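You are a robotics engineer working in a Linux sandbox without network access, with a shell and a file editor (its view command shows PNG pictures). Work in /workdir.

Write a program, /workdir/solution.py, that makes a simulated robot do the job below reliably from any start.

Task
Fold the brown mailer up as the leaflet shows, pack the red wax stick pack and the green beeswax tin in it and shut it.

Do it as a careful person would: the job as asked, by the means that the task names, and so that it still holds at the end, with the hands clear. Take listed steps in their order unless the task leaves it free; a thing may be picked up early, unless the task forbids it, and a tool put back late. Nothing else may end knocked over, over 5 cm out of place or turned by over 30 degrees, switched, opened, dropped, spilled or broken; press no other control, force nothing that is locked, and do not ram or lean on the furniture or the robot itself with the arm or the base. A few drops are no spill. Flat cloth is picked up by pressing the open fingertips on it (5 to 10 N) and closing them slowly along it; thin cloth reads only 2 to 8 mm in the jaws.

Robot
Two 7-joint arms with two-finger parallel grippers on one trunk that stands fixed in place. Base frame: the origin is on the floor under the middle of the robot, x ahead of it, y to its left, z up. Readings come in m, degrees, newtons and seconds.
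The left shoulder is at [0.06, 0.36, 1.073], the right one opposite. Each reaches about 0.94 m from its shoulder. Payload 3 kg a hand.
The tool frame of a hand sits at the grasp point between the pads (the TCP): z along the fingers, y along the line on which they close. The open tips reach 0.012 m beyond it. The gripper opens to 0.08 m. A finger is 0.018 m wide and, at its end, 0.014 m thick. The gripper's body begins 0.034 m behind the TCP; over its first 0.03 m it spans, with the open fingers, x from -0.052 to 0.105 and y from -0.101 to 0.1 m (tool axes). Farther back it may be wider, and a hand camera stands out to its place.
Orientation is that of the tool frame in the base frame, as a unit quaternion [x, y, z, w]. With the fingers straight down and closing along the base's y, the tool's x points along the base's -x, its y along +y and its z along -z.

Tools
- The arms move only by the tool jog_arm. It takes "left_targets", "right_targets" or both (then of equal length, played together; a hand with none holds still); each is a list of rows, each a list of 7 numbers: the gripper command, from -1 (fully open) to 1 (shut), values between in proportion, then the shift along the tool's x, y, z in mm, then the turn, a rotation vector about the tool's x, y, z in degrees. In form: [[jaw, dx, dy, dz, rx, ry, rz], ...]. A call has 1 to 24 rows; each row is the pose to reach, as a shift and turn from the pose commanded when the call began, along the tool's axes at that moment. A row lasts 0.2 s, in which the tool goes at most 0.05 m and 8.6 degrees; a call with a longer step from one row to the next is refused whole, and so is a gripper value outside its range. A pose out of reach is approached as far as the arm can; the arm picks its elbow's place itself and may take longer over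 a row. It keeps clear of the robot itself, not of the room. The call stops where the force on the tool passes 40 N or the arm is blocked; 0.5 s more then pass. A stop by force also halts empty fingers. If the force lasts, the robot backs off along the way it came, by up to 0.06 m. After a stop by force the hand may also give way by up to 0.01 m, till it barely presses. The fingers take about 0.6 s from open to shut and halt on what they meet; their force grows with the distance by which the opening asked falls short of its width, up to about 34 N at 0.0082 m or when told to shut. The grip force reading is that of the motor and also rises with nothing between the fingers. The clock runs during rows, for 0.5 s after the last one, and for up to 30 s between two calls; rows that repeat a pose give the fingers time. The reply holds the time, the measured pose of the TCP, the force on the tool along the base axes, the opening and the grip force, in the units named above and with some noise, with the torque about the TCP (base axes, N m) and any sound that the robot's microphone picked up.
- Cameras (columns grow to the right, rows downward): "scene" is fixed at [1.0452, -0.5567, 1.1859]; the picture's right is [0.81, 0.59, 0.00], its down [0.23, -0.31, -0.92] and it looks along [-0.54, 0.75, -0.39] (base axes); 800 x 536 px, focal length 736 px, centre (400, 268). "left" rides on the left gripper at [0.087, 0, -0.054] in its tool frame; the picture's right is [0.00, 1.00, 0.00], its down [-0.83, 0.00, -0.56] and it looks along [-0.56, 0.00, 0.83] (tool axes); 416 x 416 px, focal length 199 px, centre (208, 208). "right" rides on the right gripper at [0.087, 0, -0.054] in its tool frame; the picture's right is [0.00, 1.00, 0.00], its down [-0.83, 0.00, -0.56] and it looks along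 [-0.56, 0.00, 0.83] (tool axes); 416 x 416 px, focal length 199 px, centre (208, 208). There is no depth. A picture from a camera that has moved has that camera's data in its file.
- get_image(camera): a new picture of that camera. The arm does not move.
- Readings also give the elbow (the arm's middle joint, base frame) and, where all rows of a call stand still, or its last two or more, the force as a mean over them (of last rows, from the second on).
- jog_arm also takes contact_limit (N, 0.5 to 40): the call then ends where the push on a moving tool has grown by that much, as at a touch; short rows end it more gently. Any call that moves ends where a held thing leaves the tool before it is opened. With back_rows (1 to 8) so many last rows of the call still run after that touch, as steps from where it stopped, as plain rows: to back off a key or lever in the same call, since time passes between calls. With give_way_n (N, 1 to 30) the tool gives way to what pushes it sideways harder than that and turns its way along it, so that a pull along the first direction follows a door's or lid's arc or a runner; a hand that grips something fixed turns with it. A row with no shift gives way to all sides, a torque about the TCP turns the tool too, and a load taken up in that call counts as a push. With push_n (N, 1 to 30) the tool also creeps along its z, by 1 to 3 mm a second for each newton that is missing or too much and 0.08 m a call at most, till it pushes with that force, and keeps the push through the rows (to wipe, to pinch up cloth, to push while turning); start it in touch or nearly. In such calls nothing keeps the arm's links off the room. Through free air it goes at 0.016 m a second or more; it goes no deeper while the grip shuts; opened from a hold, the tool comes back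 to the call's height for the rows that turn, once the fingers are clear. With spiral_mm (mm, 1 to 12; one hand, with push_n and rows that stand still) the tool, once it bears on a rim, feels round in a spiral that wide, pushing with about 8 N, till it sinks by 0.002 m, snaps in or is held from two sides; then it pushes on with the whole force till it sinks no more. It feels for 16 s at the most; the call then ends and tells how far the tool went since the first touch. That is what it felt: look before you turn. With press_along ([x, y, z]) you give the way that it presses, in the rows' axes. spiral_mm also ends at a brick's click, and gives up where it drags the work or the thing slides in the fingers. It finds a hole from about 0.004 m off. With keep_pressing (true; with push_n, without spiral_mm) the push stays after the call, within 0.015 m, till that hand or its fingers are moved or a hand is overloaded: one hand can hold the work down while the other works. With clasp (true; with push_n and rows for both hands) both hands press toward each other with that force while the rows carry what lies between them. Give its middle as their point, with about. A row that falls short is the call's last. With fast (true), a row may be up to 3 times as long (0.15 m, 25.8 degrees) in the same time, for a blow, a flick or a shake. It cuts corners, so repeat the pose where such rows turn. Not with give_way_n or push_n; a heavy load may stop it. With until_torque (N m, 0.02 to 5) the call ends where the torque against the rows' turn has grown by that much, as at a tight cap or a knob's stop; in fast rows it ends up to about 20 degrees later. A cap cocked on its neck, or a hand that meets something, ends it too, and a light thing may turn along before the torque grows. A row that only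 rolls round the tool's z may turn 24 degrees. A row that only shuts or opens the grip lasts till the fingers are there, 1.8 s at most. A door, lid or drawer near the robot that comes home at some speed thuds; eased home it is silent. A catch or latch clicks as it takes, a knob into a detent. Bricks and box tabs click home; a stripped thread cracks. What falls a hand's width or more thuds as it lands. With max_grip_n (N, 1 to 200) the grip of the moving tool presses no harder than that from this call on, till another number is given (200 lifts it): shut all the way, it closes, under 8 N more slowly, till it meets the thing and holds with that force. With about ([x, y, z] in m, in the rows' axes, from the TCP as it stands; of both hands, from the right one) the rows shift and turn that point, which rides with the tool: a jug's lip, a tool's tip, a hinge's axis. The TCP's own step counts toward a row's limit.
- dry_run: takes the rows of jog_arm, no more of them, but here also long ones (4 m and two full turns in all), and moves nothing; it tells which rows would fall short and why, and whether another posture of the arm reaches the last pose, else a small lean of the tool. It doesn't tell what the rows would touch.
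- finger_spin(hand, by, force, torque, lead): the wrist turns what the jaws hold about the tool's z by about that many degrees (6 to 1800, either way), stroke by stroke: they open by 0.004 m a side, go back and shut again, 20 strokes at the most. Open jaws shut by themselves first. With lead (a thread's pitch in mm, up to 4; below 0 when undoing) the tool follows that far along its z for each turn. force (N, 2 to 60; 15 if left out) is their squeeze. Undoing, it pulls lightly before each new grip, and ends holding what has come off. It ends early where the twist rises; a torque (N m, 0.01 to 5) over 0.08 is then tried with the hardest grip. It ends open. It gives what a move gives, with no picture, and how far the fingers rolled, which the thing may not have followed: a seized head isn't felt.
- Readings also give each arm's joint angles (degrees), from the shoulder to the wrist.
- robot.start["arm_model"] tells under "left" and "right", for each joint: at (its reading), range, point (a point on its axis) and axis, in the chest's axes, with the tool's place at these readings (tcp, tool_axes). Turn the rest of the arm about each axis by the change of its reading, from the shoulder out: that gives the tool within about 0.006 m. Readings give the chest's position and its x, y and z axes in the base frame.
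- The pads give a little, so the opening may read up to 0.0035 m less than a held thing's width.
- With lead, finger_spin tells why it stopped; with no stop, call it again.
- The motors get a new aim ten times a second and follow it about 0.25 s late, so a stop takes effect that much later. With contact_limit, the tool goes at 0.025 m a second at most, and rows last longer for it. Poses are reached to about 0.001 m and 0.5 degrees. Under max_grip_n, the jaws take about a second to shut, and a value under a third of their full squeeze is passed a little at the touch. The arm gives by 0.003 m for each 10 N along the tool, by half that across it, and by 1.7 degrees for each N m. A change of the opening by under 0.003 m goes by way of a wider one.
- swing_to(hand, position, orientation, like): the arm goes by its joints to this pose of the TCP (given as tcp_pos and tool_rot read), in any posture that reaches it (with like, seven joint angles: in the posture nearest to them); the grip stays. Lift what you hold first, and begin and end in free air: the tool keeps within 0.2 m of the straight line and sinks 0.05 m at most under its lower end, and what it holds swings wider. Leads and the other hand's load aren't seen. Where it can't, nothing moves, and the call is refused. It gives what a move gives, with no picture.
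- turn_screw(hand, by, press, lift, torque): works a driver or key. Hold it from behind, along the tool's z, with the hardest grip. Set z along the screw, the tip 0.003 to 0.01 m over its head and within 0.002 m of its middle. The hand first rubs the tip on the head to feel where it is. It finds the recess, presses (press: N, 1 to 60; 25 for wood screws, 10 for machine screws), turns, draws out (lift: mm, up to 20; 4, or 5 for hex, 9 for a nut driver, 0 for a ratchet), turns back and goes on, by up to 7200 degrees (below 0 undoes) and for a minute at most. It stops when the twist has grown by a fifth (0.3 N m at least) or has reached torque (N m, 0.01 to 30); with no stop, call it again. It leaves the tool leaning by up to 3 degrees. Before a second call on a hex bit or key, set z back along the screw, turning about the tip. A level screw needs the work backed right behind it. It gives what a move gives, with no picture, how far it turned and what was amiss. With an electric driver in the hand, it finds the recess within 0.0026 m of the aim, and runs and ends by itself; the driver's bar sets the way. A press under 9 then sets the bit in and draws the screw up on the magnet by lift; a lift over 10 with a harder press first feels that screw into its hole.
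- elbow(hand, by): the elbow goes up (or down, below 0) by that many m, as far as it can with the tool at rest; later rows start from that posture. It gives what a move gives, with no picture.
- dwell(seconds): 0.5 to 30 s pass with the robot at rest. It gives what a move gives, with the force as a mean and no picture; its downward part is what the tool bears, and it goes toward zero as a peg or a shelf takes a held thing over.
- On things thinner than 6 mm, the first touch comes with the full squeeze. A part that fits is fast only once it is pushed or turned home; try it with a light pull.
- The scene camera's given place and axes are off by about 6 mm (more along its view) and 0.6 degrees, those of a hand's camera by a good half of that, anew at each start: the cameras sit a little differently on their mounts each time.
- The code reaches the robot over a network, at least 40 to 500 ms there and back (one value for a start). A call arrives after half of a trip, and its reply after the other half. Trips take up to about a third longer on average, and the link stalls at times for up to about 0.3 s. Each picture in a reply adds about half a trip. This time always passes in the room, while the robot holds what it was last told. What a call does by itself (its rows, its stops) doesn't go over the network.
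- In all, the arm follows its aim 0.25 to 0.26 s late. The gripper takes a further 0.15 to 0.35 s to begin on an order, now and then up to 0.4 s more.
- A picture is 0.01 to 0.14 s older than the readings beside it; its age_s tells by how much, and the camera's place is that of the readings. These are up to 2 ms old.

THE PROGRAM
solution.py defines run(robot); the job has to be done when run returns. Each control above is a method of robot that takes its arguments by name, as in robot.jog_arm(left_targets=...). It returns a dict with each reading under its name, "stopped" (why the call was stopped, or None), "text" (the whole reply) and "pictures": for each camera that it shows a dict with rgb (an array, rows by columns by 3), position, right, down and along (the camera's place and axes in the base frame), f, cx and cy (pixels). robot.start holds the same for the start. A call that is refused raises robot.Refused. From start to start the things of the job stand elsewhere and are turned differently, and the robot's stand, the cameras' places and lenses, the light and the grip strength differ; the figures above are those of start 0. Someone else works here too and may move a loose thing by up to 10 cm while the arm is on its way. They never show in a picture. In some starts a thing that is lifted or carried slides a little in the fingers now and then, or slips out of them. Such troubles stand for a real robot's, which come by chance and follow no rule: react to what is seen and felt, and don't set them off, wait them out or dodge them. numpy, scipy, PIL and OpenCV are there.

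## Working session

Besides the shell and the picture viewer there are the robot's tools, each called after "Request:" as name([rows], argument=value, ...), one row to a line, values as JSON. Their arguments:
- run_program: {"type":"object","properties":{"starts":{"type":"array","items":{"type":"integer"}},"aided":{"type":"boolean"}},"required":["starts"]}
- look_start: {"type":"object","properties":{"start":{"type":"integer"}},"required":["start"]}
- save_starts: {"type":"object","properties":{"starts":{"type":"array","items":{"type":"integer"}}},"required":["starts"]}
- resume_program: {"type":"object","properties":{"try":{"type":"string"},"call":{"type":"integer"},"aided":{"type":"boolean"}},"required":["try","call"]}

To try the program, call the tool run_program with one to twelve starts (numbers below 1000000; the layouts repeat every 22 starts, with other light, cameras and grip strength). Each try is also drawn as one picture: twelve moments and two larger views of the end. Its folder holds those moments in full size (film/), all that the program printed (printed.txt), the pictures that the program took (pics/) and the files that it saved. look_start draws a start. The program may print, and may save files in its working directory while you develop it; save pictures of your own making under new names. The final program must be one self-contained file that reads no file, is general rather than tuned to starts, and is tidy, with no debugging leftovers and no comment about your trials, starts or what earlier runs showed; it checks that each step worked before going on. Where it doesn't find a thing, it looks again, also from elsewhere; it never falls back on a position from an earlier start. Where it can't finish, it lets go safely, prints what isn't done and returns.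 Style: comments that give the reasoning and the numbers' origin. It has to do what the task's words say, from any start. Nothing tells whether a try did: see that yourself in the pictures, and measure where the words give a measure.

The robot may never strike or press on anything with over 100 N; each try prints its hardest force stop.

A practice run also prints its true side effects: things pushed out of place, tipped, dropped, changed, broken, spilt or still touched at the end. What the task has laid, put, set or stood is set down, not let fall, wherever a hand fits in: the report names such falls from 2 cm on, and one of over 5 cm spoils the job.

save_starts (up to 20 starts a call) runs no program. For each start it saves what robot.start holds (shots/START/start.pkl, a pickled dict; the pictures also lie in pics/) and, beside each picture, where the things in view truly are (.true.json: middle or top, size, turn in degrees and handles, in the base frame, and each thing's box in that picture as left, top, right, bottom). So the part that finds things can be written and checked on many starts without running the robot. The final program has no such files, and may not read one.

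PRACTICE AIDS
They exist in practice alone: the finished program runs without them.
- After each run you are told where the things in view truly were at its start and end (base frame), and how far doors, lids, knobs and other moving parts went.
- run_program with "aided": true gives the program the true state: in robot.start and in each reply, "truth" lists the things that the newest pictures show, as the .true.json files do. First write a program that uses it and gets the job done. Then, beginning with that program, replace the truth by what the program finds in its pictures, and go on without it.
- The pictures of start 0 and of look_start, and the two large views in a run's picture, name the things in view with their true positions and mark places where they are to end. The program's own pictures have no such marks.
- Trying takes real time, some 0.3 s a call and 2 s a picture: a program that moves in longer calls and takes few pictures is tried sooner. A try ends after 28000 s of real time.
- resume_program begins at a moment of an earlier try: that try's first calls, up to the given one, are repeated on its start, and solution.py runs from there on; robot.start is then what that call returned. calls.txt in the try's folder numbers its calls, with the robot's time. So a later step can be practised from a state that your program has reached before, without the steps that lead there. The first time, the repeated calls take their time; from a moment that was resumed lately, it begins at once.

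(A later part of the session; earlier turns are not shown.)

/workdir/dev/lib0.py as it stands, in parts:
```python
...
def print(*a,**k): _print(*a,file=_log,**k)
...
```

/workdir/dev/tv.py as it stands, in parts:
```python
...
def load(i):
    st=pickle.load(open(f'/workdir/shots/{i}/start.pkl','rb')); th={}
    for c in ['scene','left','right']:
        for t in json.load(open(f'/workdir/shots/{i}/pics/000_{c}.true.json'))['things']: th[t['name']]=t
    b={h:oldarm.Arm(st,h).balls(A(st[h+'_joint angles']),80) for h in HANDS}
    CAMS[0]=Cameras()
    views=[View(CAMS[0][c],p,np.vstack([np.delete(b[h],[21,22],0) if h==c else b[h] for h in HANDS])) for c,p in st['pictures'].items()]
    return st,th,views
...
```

```bash
cd /workdir/runs; grep -n -E "==|aside|see red|here" 086_start45/log.txt | cut -c1-160 | head -70; sed -n 260,472p ../src/d_robot.py
```

```text
2:  <0> see red LOST q0.00,0 moved err(-569.9,16.6,-13.0)
3:  <0> see red q0.85,112 moved err(0.6,0.5,-0.3)
8:  <2> see red q0.83,364 err(1.1,0.8,-0.7)
11:  <2> see red q0.83,366 err(1.1,0.7,-0.8)
13:   here [ 574. -139.  -96.] [-16]
15:   here [ 530.   15. -130.] [23, -99, -99]
17:   here [ 530.  -30. -130.] [-99, -8, -99, -99, -99, -99, -99, -99]
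19:   here [590. -60. -85.] [14, 14, 50]
20:[12] == slide_blank m22 ['left', (270, 270), -1] [ 574. -139.  -96.] real 226
27:[30] == set_aside m17 ['right', 45, 32, 30] [750.  25. -90.] real 321
33:   aside green now 21 then 21 apart 393 edge 135
35:[50] == set_aside m17 ['right', 0, 0, 30] [ 560.  115. -167.] real 384
37:  <8> see red q0.89,149 err(0.5,0.5,-0.3)
38:  <9> see red q0.92,145 err(0.2,0.7,-0.1)
41:   aside red now 22 then 22 apart 28 edge 75
42:  <10> see red q1.00,132 err(0.4,-0.2,0.6)
43:[69] == slide_blank m37 ['left', (270, 270), 1] [ 543. -160.  -95.] real 440
57:[92] == start_front m29 ['left'] [ 533.   13. -131.] real 540
66:[119] == drag_by_front m17 ['right', 1] [ 535.   13. -131.] real 650
72:[132] == start_back m20 ['left'] [ 529.  -31. -130.] real 696
81:[159] == raise_back m23 ['right', -1, 1] [ 529.  -33. -130.] real 804
89:[179] == crease_back m41 ['right', -1] [ 529.  -31. -130.] real 890
95:[203] == drag_by_front m22 ['right', 1] [ 528.  -30. -130.] real 996
101:[217] == crease_front m34 ['right', 1] [582. -61. -85.] real 1061
108:[239] == fold_ear m23 ['right', 1, 1] [583. -61. -85.] real 1152
116:[262] == fold_ear m22 ['right', 1, -1] [583. -60. -85.] real 1270
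124:[283] == fold_ear m31 ['left', -1, 1] [583. -60. -85.] real 1390
132:[305] == fold_ear m22 ['left', -1, -1] [584. -60. -85.] real 1551
140:[330] == fold_ear m22 ['left', -1, -1] [584. -60. -85.] real 1664
148:[349] == square_walls m30 ['left', -1] [584. -60. -85.] real 1768
156:[371] == roll_side m30 ['left', -1, False] [584. -61. -86.] real 1870
174:[423] == roll_side m30 ['right', 1, True] [587. -77. -86.] real 2060
187:   here [589. -81. -86.] [30]
188:[457] == set_aside m22 ['right', 0, 0, 16] [ 579. -367. -168.] real 2173
190:  <44> see red q0.97,172 err(-0.9,-0.6,0.2)
191:  <45> see red q0.93,153 err(-0.3,-0.6,-0.1)
194:   aside red now 21 then 21 apart 193 edge 47
195:  <46> see red q0.98,115 err(-0.3,-0.6,0.2)
196:[475] == roll_side m30 ['right', 1, True] [589. -81. -86.] real 2217
212:  <49> see red q1.00,26 moved err(-0.5,-0.8,0.7)
213:[521] == pick_up m22 ['right', 0] [ 514. -381. -167.] real 2371
215:  <50> see red q0.98,111 err(-0.5,-0.6,0.2)
216:  <51> see red q0.98,97 err(-0.2,-0.4,0.2)
219:[536] == lay_in m14 ['right', -1] [590. -65. -86.] real 2404
225:  <53> see red q0.81,92 err(0.2,-0.6,0.7)
227:[551] == pick_up m22 ['right', 45] [ 782. -300.  -90.] real 2454
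233:[564] == lay_in m14 ['right', -1] [590. -66. -86.] real 2484
241:[576] == fold_wing m14 ['right', 1] [590. -66. -86.] real 2524
248:[599] == fold_wing m14 ['left', -1] [589. -65. -85.] real 2614
255:[623] == shut_lid m50 ['right', 1] [590. -65. -85.] real 2707
            self.nudge(h, way * min(lack / rate, most), step=step, hold=2)
        if lack > .5 * newtons:
            raise Amiss('there was nothing to press on')

    def swing(self, h, q, goal, cuts=3):
        """Take the joints straight to q. The robot lets a swing sink by 50 and stray by 200, so a wide one is cut up."""
        qs = np.linspace(self.joints(h), q, 9)
        poses = self.arms[h].forward(qs)[0]
        p = poses[:, :3, 3]
        if not cuts or (p[:, 2].min() > p[[0, -1], 2].min() - 30 and np.linalg.norm(p - np.linspace(p[0], p[-1], 9), axis=1).max() < 150):
            try:
                reply = self.take(self.robot.swing_to(hand=h, position=(apply(goal, -TIP[:3, 3]) / 1000).tolist(), like=q.tolist(),
                                                      orientation=Rotation.from_matrix(goal[:3, :3]).as_quat().tolist()))
            except self.robot.Refused:
                self.note('  swing refused', qs[0], q)  #DEV
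                if not cuts:
                    raise Blocked('the robot finds no way there') from None
            else:
                self.cmd[h] = goal if max(gap(goal, self.pose(h))) < 5 else self.pose(h)
                if reply['stopped']:
                    raise Amiss(reply['stopped'])
                return
        self.swing(h, qs[4], poses[4], cuts - 1)
        self.swing(h, q, goal, cuts - 1)

    def room(self, balls):
        """Gap to the table top, the leaflet and the furniture."""
        return min((balls[..., 2] - balls[..., 3]).min() - TABLE, block_gap(self.fixed, balls))

    def route(self, h, goal, q_goal, others):
        """The lowest way up, across and down that is clear.

        Gives its clearance, the poses above its start and its goal, and the joints at the latter."""
        arm = self.arms[h]
        things = [b for t in (self.box, *self.goods) if t is not self.held for b in t.blocks()]

        def clear(qs):
            balls = arm.balls(A(qs), self.open[h])
            return A([self.room(balls), block_gap(things, balls), clearance(balls, others)])

        def ladder(q, M):
            rungs, least = [(0, q, M)], np.minimum(clear([q]), 30)
            for k, z in enumerate((70, 140, 210, 280)):
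                for back in (0, 60):
                    above = T((-back * (k + 1) / 2, 0, z)) @ M
                    p, miss = arm.follow(q, above)
                    if miss < 1 and arm.margin(p) > 3 and (clear(np.linspace(q, p, 5)[1:]) > least - 3).all():
                        rungs.append((z + back, p, above))
                        break
            return rungs

        best = -np.inf,
        ways = itertools.product(ladder(self.joints(h), self.cmd[h]), ladder(q_goal, goal))
        for a, b in sorted(ways, key=lambda way: way[0][0] + way[1][0]):
            least = clear(np.linspace(a[1], b[1], 15)).min()
            if least > best[0] + 2:
                best = least, a[2], b[2], b[1]
            if least > 35:
                break
        return best

    def enter(self, poses):
        """Bring the hands, one after the other, to where a step begins; a hand without work rests."""
        poses, known = with_rest(poses), {}

        def routes_to(joints, order):
            at = {h: self.joints(h) for h in HANDS}
            for h in order:
                if np.abs(joints[h] - at[h]).max() > 1:
                    key = h, *joints[h], *at[other(h)]
                    if key not in known:
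                        others = self.arms[other(h)].balls(at[other(h)], self.open[other(h)])
                        known[key] = self.route(h, poses[h], joints[h], others)
                        if np.abs(joints[other(h)] - at[other(h)]).max() > 1:  # the other arm may still stand at the goal
                            apart = clearance(self.arms[h].balls(joints[h], self.open[h]), others)
                            known[key] = min(known[key][0], apart - 5), *known[key][1:]
                    at[h] = joints[h]
                    yield h, *known[key]

        best, routes = -np.inf, []
        for joints, order in itertools.product(self.postures[:12], (HANDS, HANDS[::-1])):
            way = list(routes_to(joints, order))
            least = min([r[1] for r in way], default=99)
            if least > best + 3:
                best, routes = least, way
            if best > 20:
                break
        self.note('  routes', [(h, round(d), round(a[2, 3] - self.cmd[h][2, 3]), round(b[2, 3] - poses[h][2, 3])) for h, d, a, b, q in routes])  #DEV
        if best < 0:
            raise Blocked('the way there is not free')
        for h, _, start, end, q in routes:
            if start is not self.cmd[h]:
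                self.move({h: start})
            self.swing(h, q, end)
            if self.cmd[h] is not poses[h]:
                self.move({h: poses[h]})
        self.look()

    def look(self):
        if self.arrived:
            self.arrived()


class Blocked(Amiss):
    """The arms can't get from where they are to where the step begins."""


def rows_of(g, paths, opening, step, turn):
    """Cut the hands' paths into rows that they go through together, and note the opening asked."""
    paths = {h: [path] if isinstance(path, np.ndarray) else path for h, path in paths.items()}
    if opening is not None:
        g.open.update(opening if isinstance(opening, dict) else dict.fromkeys(paths, opening))
    at, rows = g.cmd, []
    for i in range(max(map(len, paths.values()))):
        to = {h: path[min(i, len(path) - 1)] for h, path in paths.items()}
        n = max(1, int(np.ceil(max(max(gap(at[h], to[h]) / A([step, turn])) for h in to) - 1e-6)))
        rows += [{h: lerp(at[h], to[h], (k + 1) / n) for h in to} for k in range(n)]
        at = to
    return rows


# ---------------------------------------------------------------------------------------------
# Rehearsal: every step is first run without the robot, to choose hands, postures and the place
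# ---------------------------------------------------------------------------------------------

class Ghost:
    """Stands in for the Rig in a step, and only notes where the hands go and where they press down."""
    real = False

    def __init__(self, g, step, *args):
        self.cmd, self.open, self.failures = dict(g.cmd), dict(g.open), 0
        self.working, self.first, self.track, self.pressed = [], {}, [], []
        step(self, *args)

    def enter(self, poses):
        self.working, self.first = list(poses), with_rest(poses)
        self.cmd.update(self.first)
        self.track.append((dict(self.cmd), dict(self.open)))

    def move(self, paths, opening=None, **_):
        for row in rows_of(self, paths, opening, 50, 15):
            self.cmd.update(row)
            if max(max(gap(row[h], self.track[-1][0][h]) / A([15, 5])) for h in row) > 1 or self.open != self.track[-1][1]:
                self.track.append((dict(self.cmd), dict(self.open)))

    def settle(self, h, goal):
        self.move({h: goal})

    def press(self, h, newtons, way=DOWN, *_, **__):
        if way is DOWN:
            self.pressed += [apply(self.cmd[h], (0, s * (self.open[h] / 2 + 7), 0)) for s in (-1, 1)]

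    def nudge(self, *_, **__):
        pass

    def dwell(self, seconds):
        pass

    def look(self):
        pass

    def st(self, *_):  #DEV
        pass  #DEV

    fault = st  #DEV

    def swept(self):
        """Spheres that cover all that the hands pass through."""
        balls = np.vstack([carried(cmd[h], hand_balls(opening[h], 1 if h == 'left' else -1))
                           for cmd, opening in self.track for h in self.working])
        return balls[np.unique(np.round(balls / (8, 8, 8, 1)), axis=0, return_index=True)[1]]


def tracks(g, h, ghost, near):
    """For each posture in which the hand can begin a step: its margin, its joints, its spheres throughout.

    The margin is the least of: twice the degrees left to a joint's limit, the degrees by which the
    fastest joint stays under 70 between two poses, and the mm between the links and the room or
    the blocks in `near`."""
    arm = g.arms[h]
    direct, miss = arm.follow(g.joints(h), ghost.first[h])
    firsts = [direct] if miss < 1 and gap(g.cmd[h], ghost.first[h])[1] < 50 else []
    if h in ghost.working or not firsts:
        firsts += list(arm.postures(ghost.first[h]))
    if not firsts:
        return []
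    q, at, margin, balls = A(firsts), None, np.full(len(firsts), 50.), []
    for cmd, opening in ghost.track:
        if cmd[h] is not at:
            at, before, alive = cmd[h], q.copy(), margin > -15
            if not alive.any():
                return []
            q[alive], miss = arm.inverse(q[alive], at)
            margin[alive] = np.min([margin[alive], 2 * arm.margin(q[alive]) - 4 * (h in ghost.working) - miss, 70 - np.abs(q - before)[alive].max(1)], 0)
            now = arm.balls(q, opening[h])
        balls.append(now)
    return [(min(least, g.room(b[:, LINKS:]) - 5, block_gap(near, b[:, LINKS:]) + 5), first, b)
            for least, first, b in zip(margin, firsts, np.stack(balls, 1)) if least > -15]


def plans(g, ghost, near=()):
    """Postures for a rehearsed step, best first: (their least margin, the joints of each arm)."""
    found = []
    for left, right in itertools.product(*(sorted(tracks(g, h, ghost, near), key=lambda t: -min(t[0], 30))[:6] for h in HANDS)):
        apart = min(clearance(left[2][:, LINKS:], right[2]), clearance(left[2], right[2][:, LINKS:])) - 10
        margins, joints = (left[0], right[0], apart), dict(zip(HANDS, (left[1], right[1])))
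        effort = sum(np.abs(q - g.joints(h))[:3].max() / 40 + abs(g.arms[h].elbow_out(q) - 35) / 20 for h, q in joints.items())
        found.append((min(*margins, 22) + np.minimum(margins, 40).sum() / 10 - effort, min(margins), joints))
    return [f[1:] for f in sorted(found, key=lambda f: -f[0])] or [(-99, None)]


def margin_of(g, near, step, *args):
    return plans(g, Ghost(g, step, *args), near)[0][0]
```

```bash
cd /workdir; cat src/g_track.py; cat src/f_places.py
```

```text
from f_places import *  #DEV


# ---------------------------------------------------------------------------------------------
# Keeping track of the things
# ---------------------------------------------------------------------------------------------

def hide(g, views, thing):
    """Tell the views what may stand in front of a thing."""
    others = [in_hand(g) if t is g.held else t for t in (g.box, *g.goods) if t is not thing]
    for v in views:
        v.blocks = [b for t in others for b in t.blocks()] + g.fixed[:1]


def evidence(g, view):
    """For each pixel, how much it speaks for (> 0) or against card being there, in square mm.

    Brown counts only in front of the table, since the room has brown furniture."""
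    eye, (rows, columns) = view.pose()[:3, 3], view.size
    rays = grid(np.arange(1.5, columns, 4), np.arange(1.5, rows, 4), view.f).swapaxes(0, 1) - (*view.centre, 0)
    rays, distance = unit(rays @ view.pose()[:3, :3].T), np.linalg.norm(g.box.pose[:3, 3] - eye)
    rays = rays * np.minimum((eye[2] - TABLE) / np.maximum(-rays[..., 2:], 1e-3), distance + 400)
    on_top = (np.abs(apply(inv(g.table), eye + rays)) < (*TABLE_HALF - 8, 1)).all(-1)
    on_top &= ~crossed([(F, half + 10) for F, half in g.fixed[:1]], eye, rays.reshape(-1, 3)).reshape(on_top.shape)
    free, on_top = (cv2.resize(a.astype(np.float32), (columns, rows)) > .9 for a in (view.visible(eye + rays)[1], on_top))
    view.maps['trust'] = np.where(on_top, 1, .4)
    return np.clip(3 * (view.maps['brown'] - .5), -1, on_top) * free * (distance / view.f) ** 2


def best_angle(box, views, votes, key, likely, span):
    """Set a crease to the angle in span at which the silhouette agrees best.

    The silhouette often fits a range of angles, so leaving the likely one costs 10 square mm a degree, 300 at most."""
    def slabs_at(a):
        box.state[key] = a
        return list(box.slabs().values())

    seen = box[key]
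    moving = [not np.allclose(a[0], b[0]) for a, b in zip(slabs_at(0), slabs_at(10))]
    votes = [vote * (1 - v.mask(s for s, m in zip(slabs_at(0), moving) if not m)) for v, vote in zip(views, votes)]

    def merit(a):
        slabs = list(itertools.compress(slabs_at(a), moving))
        return sum(vote[v.mask(slabs) > 0].sum() for v, vote in zip(views, votes)) - 10 * min(abs(a - likely), 30)

    box.state[key] = max((likely, seen, *np.linspace(*span, int(np.ptp(span) / 9) + 2)), key=merit)


def agreement(box, views, votes):
    """What speaks for the mailer's silhouette, and what against it."""
    covered = np.concatenate([vote[v.mask(box.slabs().values()) > 0] for v, vote in zip(views, votes)])
    return np.maximum(covered, 0).sum(), np.maximum(-covered, 0).sum()


def fit_mailer(box, views, reaches, learn=None):
    """Creases that were bent may shift by some degrees; the others hardly."""
    creases = {k: 4 if abs(box[k]) > 8 else 1.5 for k in box.slabs() if k not in ('base', *box.latched)}
    return fit(box, views, dict(x=10, y=10, yaw=4) | creases | ({'tilt': 5} if box['tilt'] > 8 else {}), reaches, learn)


def seek_mailer(box, views):
    """Find the mailer, folded as it is, within 130 mm and 45 degrees of where it was."""
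    points = np.vstack([apply(inv(box.pose) @ F, np.c_[p, np.zeros(len(p))]) for F, outline, _ in box.slabs().values()
                        for p in [(rim(outline, 12)[0] - np.mean(outline, 0)) * .85 + np.mean(outline, 0)]])
    points[:, 2] = 2 + 20 * np.round(points[:, 2] / 20)
    box.put_at(search(views, 'brown', points, np.ones(len(points)), box['yaw'] + np.arange(-45, 46, 5), 6, box.pose[:2, 3], 130, agreed)[1])


def track_mailer(g, views, expect, sure):
    """expect: the angles that the last step was to leave. They are weighed against those before it."""
    box, votes, found = g.box, [evidence(g, v) for v in views], []
    before = box.state
    for moved in (False, True):
        for wish in (expect, {})[not expect:]:
            box.state = before | wish
            if moved:
                seek_mailer(box, views)
            fit_mailer(box, views, (16, 10, 6, 4))
            # In doubt the step has worked: 150 square mm is a sixteenth of an ear.
            found.append((np.subtract(*agreement(box, views, votes)) + 150 * bool(wish), box.state))
        box.state = dict(max(found, key=lambda f: f[0])[1])
        for key, a in expect.items():
            best_angle(box, views, votes, key, a, (before.get(key, 0), a))
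        if 'front' not in expect and 20 < before.get('front', 0) < 76:
            best_angle(box, views, votes, 'front', before['front'], (30, 80))  # it is seen against card from most sides
        share, count = fit_mailer(box, views, (6, 4, 3))
        g.quality = share, count, moved  #DEV
        if share > .8 and count > 150:
            fit_mailer(box, views, (3, 3), g.cameras)
        if share > (.85 if sure else .7) and count > 80:
            return True
    return share > .55 and count > 50 and not sure


def track_good(g, good, views, within, sure):
    spread = dict(x=12, y=12, **({'yaw': 10} if good.colour == 'red' else {}))
    yaws = good['yaw'] + np.arange(-90, 90, 10) if good.colour == 'red' else [good['yaw']]
    before, found = good.state, []
    for moved in (False, True):
        good.state = dict(before)
        if moved:
            good.put_at(search(views, good.colour, *pattern_of(good, 4, 12), yaws, 4, good.pose[:2, 3], within, agreed)[1])
        found.append((*fit(good, views, spread, (12, 8, 5, 3, 3)), good.state))
        if found[0][0] > .8 and found[0][1] > 30:
            break
    share, count, good.state = max(found, key=lambda f: f[0] * f[1])
    g.quality = share, count, moved  #DEV
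    return share > .75 and count > 30 if sure else share > .5 and count > 18


def track(g, thing, views, expect={}, within=140, sure=False):
    """Bring a thing's state up to date; if the views don't show it well, leave that as it was and give False.

    sure asks for a better fit, for views that weren't aimed at the thing."""
    before = dict(thing.state)
    hide(g, views, thing)
    found = track_mailer(g, views, expect, sure) if thing is g.box else track_good(g, thing, views, within, sure)
    g.tracked(thing, found, expect, sure)  #DEV
    if not found:
        thing.state = before
    return found


def slid(g, views):
    """How far the good that is held sits from where it should, toward the hand's camera."""
    good = in_hand(g)
    hide(g, views, g.held)
    share, _ = fit(good, views, dict(x=8, y=8, z=3), (12, 8, 5, 3))
    g.quality = share, good['x'], good['y'], good['z']  #DEV
    return (g.grasp[1][0, :2] @ (good['x'], good['y'])) * (share > .5)


def balance(g, views):
    """Measure the cameras' colour casts on the bare table."""
    top = apply(g.table, grid(*(np.arange(30 - h, h - 30, 8) for h in TABLE_HALF)))
    for v in views:
        v.blocks = [(F, half + 12) for F, half in g.box.blocks() + g.fixed[:3]]
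    for camera in g.cameras.values():
        camera.balance(np.vstack([v.colours(top) for v in views if v.camera is camera]), 50)
    for v in views:
        v.develop()


def locate_all(g, views):
    """Find the flat blank, and by it the cameras' errors; then the leaflet, the table and the goods."""
    for v in views:
        v.blocks = []
    if g.table is None:
        g.box.put_at(search(views, 'brown', *pattern_of(g.box, 6, 24), range(-180, 180, 5), 6)[1])
    fit(g.box, views, dict(x=30, y=30, yaw=10), (30, 20, 14, 9, 6, 4, 4), g.cameras)
    leaflet = find_leaflet(views)[1]
    g.table = find_table(views, leaflet, [g.box])
    g.fixed = fence(leaflet, g.table)
    g.leaflet = leaflet  #DEV
    balance(g, views)
    for good in g.goods:
        if not track(g, good, views):
            good.put_at(g.table)
            track(g, good, views, within=450)
from e_steps import *  #DEV


# ---------------------------------------------------------------------------------------------
# Where on the table each stage is done
# ---------------------------------------------------------------------------------------------

AMPLE = 16  # a margin, as tracks() counts it, beyond which no better way is sought
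EITHER_HAND = [(h,) for h in HANDS]
OWN_SIDE = [('left', -1), ('right', 1)]
ANY_SIDE = OWN_SIDE + [(h, -m) for h, m in OWN_SIDE]


def upright_lid(B):
    return [(B @ T((0, 55, 81)), A([128, 6, 81])), (B @ T((0, 57, 190)), A([72, 8, 26]))]


class Fold:
    """A step with the ways in which it can be done, the angles it should leave, and the least that will do."""

    def __init__(self, name, step, ways, leaves, least):
        self.name, self.step, self.ways, self.leaves, self.least = name, step, ways, leaves, least
        self.zones = {}  # for each way what the hands sweep and where they press down, in the mailer's frame
        self.way = None  # the best one at the place chosen

    def near(self, B):
        """The blocks that the arms' links have to keep off, with the mailer at B."""
        return upright_lid(B) if self.step in (crease_front, fold_ear, roll_side, fold_wing) else []

    def zone(self, g, way):
        if way not in self.zones:
            ghost = Ghost(g, self.step, np.eye(4), *way)
            self.zones[way] = ghost.swept(), A(ghost.pressed)
        return self.zones[way]


class Stage:
    """Folds that are made at one place.

    easy: the pose (x, y, yaw) at which the arms reach them best, as they do at its mirror image.
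    scale: how far from it the reach gets poor."""

    def __init__(self, easy, scale, folds, shape={}):
        self.easy, self.scale, self.folds = A(easy), A(scale), folds
        self.shape, self.place = shape, None  # the mailer's angles when the stage begins, and its pose

    def leaves(self):
        return self.shape | {k: a for fold in self.folds for k, a in fold.leaves.items()}

    def strike_off(self):
        self.shape = self.shape | self.folds.pop(0).leaves

    def split(self, n):
        """Keep the first n folds, and give a new stage with the others."""
        self.folds, others = self.folds[:n], self.folds[n:]
        return Stage(self.easy, self.scale, others, self.leaves())

    def strain(self, x, y, yaw):
        return min(np.linalg.norm((A(p) - self.easy) / self.scale) for p in ((x, y, yaw), (x, -y, -180 - yaw)))


def make_stages():
    """The leaflet's order: front and back wall, ears, side walls, and after the goods wings and lid."""
    stages = [
        Stage((530, -20, -48), (110, 140, 28), [
            Fold('the front wall', start_front, EITHER_HAND, {'front': 70}, {'front': 60})]),
        Stage((490, -20, -50), (90, 130, 14), [
            Fold('the back wall', start_back, EITHER_HAND, {'tilt': 37, 'back': 0}, {}),
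            Fold('the back wall', raise_back, [(h, m, cam) for cam in (1, -1) for h, m in ANY_SIDE], {'tilt': 0, 'back': 68}, {'back': 48}),
            Fold('the back wall', crease_back, ANY_SIDE, {'back': 88, ('ear', -1, 1): -17, ('ear', 1, 1): -17}, {'back': 76})]),
        Stage((590, -30, -84), (80, 140, 20), [
            Fold('the front wall', crease_front, OWN_SIDE[::-1], {'front': 88, ('ear', -1, -1): -14, ('ear', 1, -1): -14}, {'front': 78}),
            *(Fold(f'the {h} {wall} ear', fold_ear, [(h, m, end)], {('ear', m, end): 90, wall: 82}, {('ear', m, end): 65})
              for h, m in OWN_SIDE[::-1] for end, wall in ((1, 'back'), (-1, 'front'))),
            Fold('the front and back wall', square_walls, OWN_SIDE, {'front': 87, 'back': 87}, {'front': 78, 'back': 80}),
            *(Fold(f'the {h} side wall', roll_side, [(h, m, h == 'right')], {(part, m): 90 for part in ('outer', 'top', 'inner')},
                   {('outer', m): 80, ('top', m): 70}) for h, m in OWN_SIDE)]),
        Stage((560, -30, -86), (90, 140, 20), [
            *(Fold(f'the {h} wing', fold_wing, [(h, m)], {('wing', m): 100}, {('wing', m): 80}) for h, m in OWN_SIDE[::-1]),
            Fold('the lid', shut_lid, OWN_SIDE[::-1], {'lid': 90, 'tuck': 90}, {'lid': 84, 'tuck': 75})])]
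    for before, stage in zip(stages, stages[1:]):
        stage.shape = before.leaves()
    return stages


def inside_table(g, points):
    """How far inside the table's edge the outermost point lies."""
    return (TABLE_HALF - np.abs(apply(inv(g.table), points)[..., :2])).min()


def outline_balls(shape, radius=0):
    """Small spheres along the edges of the mailer with these angles, in its own frame."""
    box = Mailer('')
    box.state.update(shape)
    points = np.vstack([apply(inv(box.pose) @ F, np.c_[p, np.zeros(len(p))])
                        for F, outline, _ in box.slabs().values() for p in [np.vstack([rim(outline, 25)[0], outline])]])
    return np.c_[points, np.full(len(points), radius)]


def clear_ways(g, fold, B):
    """The ways that keep 8 mm off the leaflet and the furniture and press 25 mm inside the table's edge."""
    return [way for way in fold.ways for swept, pressed in [fold.zone(g, way)]
            if inside_table(g, apply(B, pressed)) > 25 and block_gap(g.fixed, carried(B, swept)) > 8]


def rate(g, stage, B, beat=-100):
    """The least margin of a stage's folds at B, each made in its best way, and those ways."""
    least, chosen = 99, []
    for fold in stage.folds:
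        best = -99, fold.ways[0]
        for way in clear_ways(g, fold, B):
            best = max(best, (margin_of(g, fold.near(B), fold.step, B, *way), way), key=lambda b: b[0])
            if best[0] >= AMPLE:
                break
        least = min(least, best[0])
        chosen.append(best[1])
        g.rated.append(round(best[0]))  #DEV
        if least <= beat:
            break
    return least, chosen


def find_place(g, stage, here):
    """Choose the stage's place: here if that will do, else the most easily reached one that is clear."""
    outline, base = outline_balls(stage.shape), grid((-88, 88), (-51, 51))
    g.rated = []  #DEV
    (best, ways), place, tried = rate(g, stage, here), here, []
    g.note('   here', np.round([*here[:2, 3], yaw_of(here)]), g.rated)  #DEV
    spots = itertools.product(range(380, 760, 15), range(-240, 241, 15), range(-170, -9, 5))
    for spot in sorted(spots, key=lambda p: stage.strain(*p) + abs(p[2] - yaw_of(here)) / 90):
        if best >= 13 or len(tried) == (6 if best > 8 else 14) or stage.strain(*spot) > 3:
            break
        B = on_table(*spot)
        if any(np.linalg.norm((A(spot) - p) / (45, 45, 9)) < 1 for p in tried) or inside_table(g, apply(B, base)) < 15:
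            continue
        if block_gap(g.fixed, carried(B, outline)) < 15 or not all(clear_ways(g, fold, B) for fold in stage.folds):
            continue
        tried.append(spot)
        g.rated = []  #DEV
        margin, its_ways = rate(g, stage, B, best)
        g.note('   spot', spot, round(stage.strain(*spot), 1), g.rated)  #DEV
        if margin > best:
            best, place, ways = margin, B, its_ways
    stage.place = place
    for fold, way in zip(stage.folds, ways):
        fold.way = way
    return best


def plan_places(g):
    """Give each stage a place. One that no single place suits is split where the mailer lies flat on its base."""
    here, i = g.box.pose, 0
    while i < len(g.stages):
        stage = g.stages[i]
        n = (len(stage.folds) + 1) // 2
        may_split = stage is not g.stages[-1] and n < len(stage.folds) and not stage.folds[n - 1].leaves.get('tilt')
        if stage.place is None and find_place(g, stage, here) < 6 and may_split:
            g.stages.insert(i + 1, stage.split(n))
            stage.place = None
        else:
            here, i = stage.place, i + 1


def fence(leaflet, table):
    """Blocks round the leaflet's board and stand, and round what may stand beside and behind the table."""
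    return [(leaflet @ T(R=rot_x(LEAFLET_SLOPE)) @ T((0, 154, -3)), A([212, 156, 4])),
            (leaflet @ T((0, 62, 0)), A([212, 62, 8])),
            (leaflet @ T((0, 90, 100)), A([212, 35, 100])),
            (table @ T((TABLE_HALF[0] + 235, 240, 0)), A([200, 300, 115])),
            (table @ T((0, TABLE_HALF[1] + 90, 0)), A([900, 100, 900]))]
```

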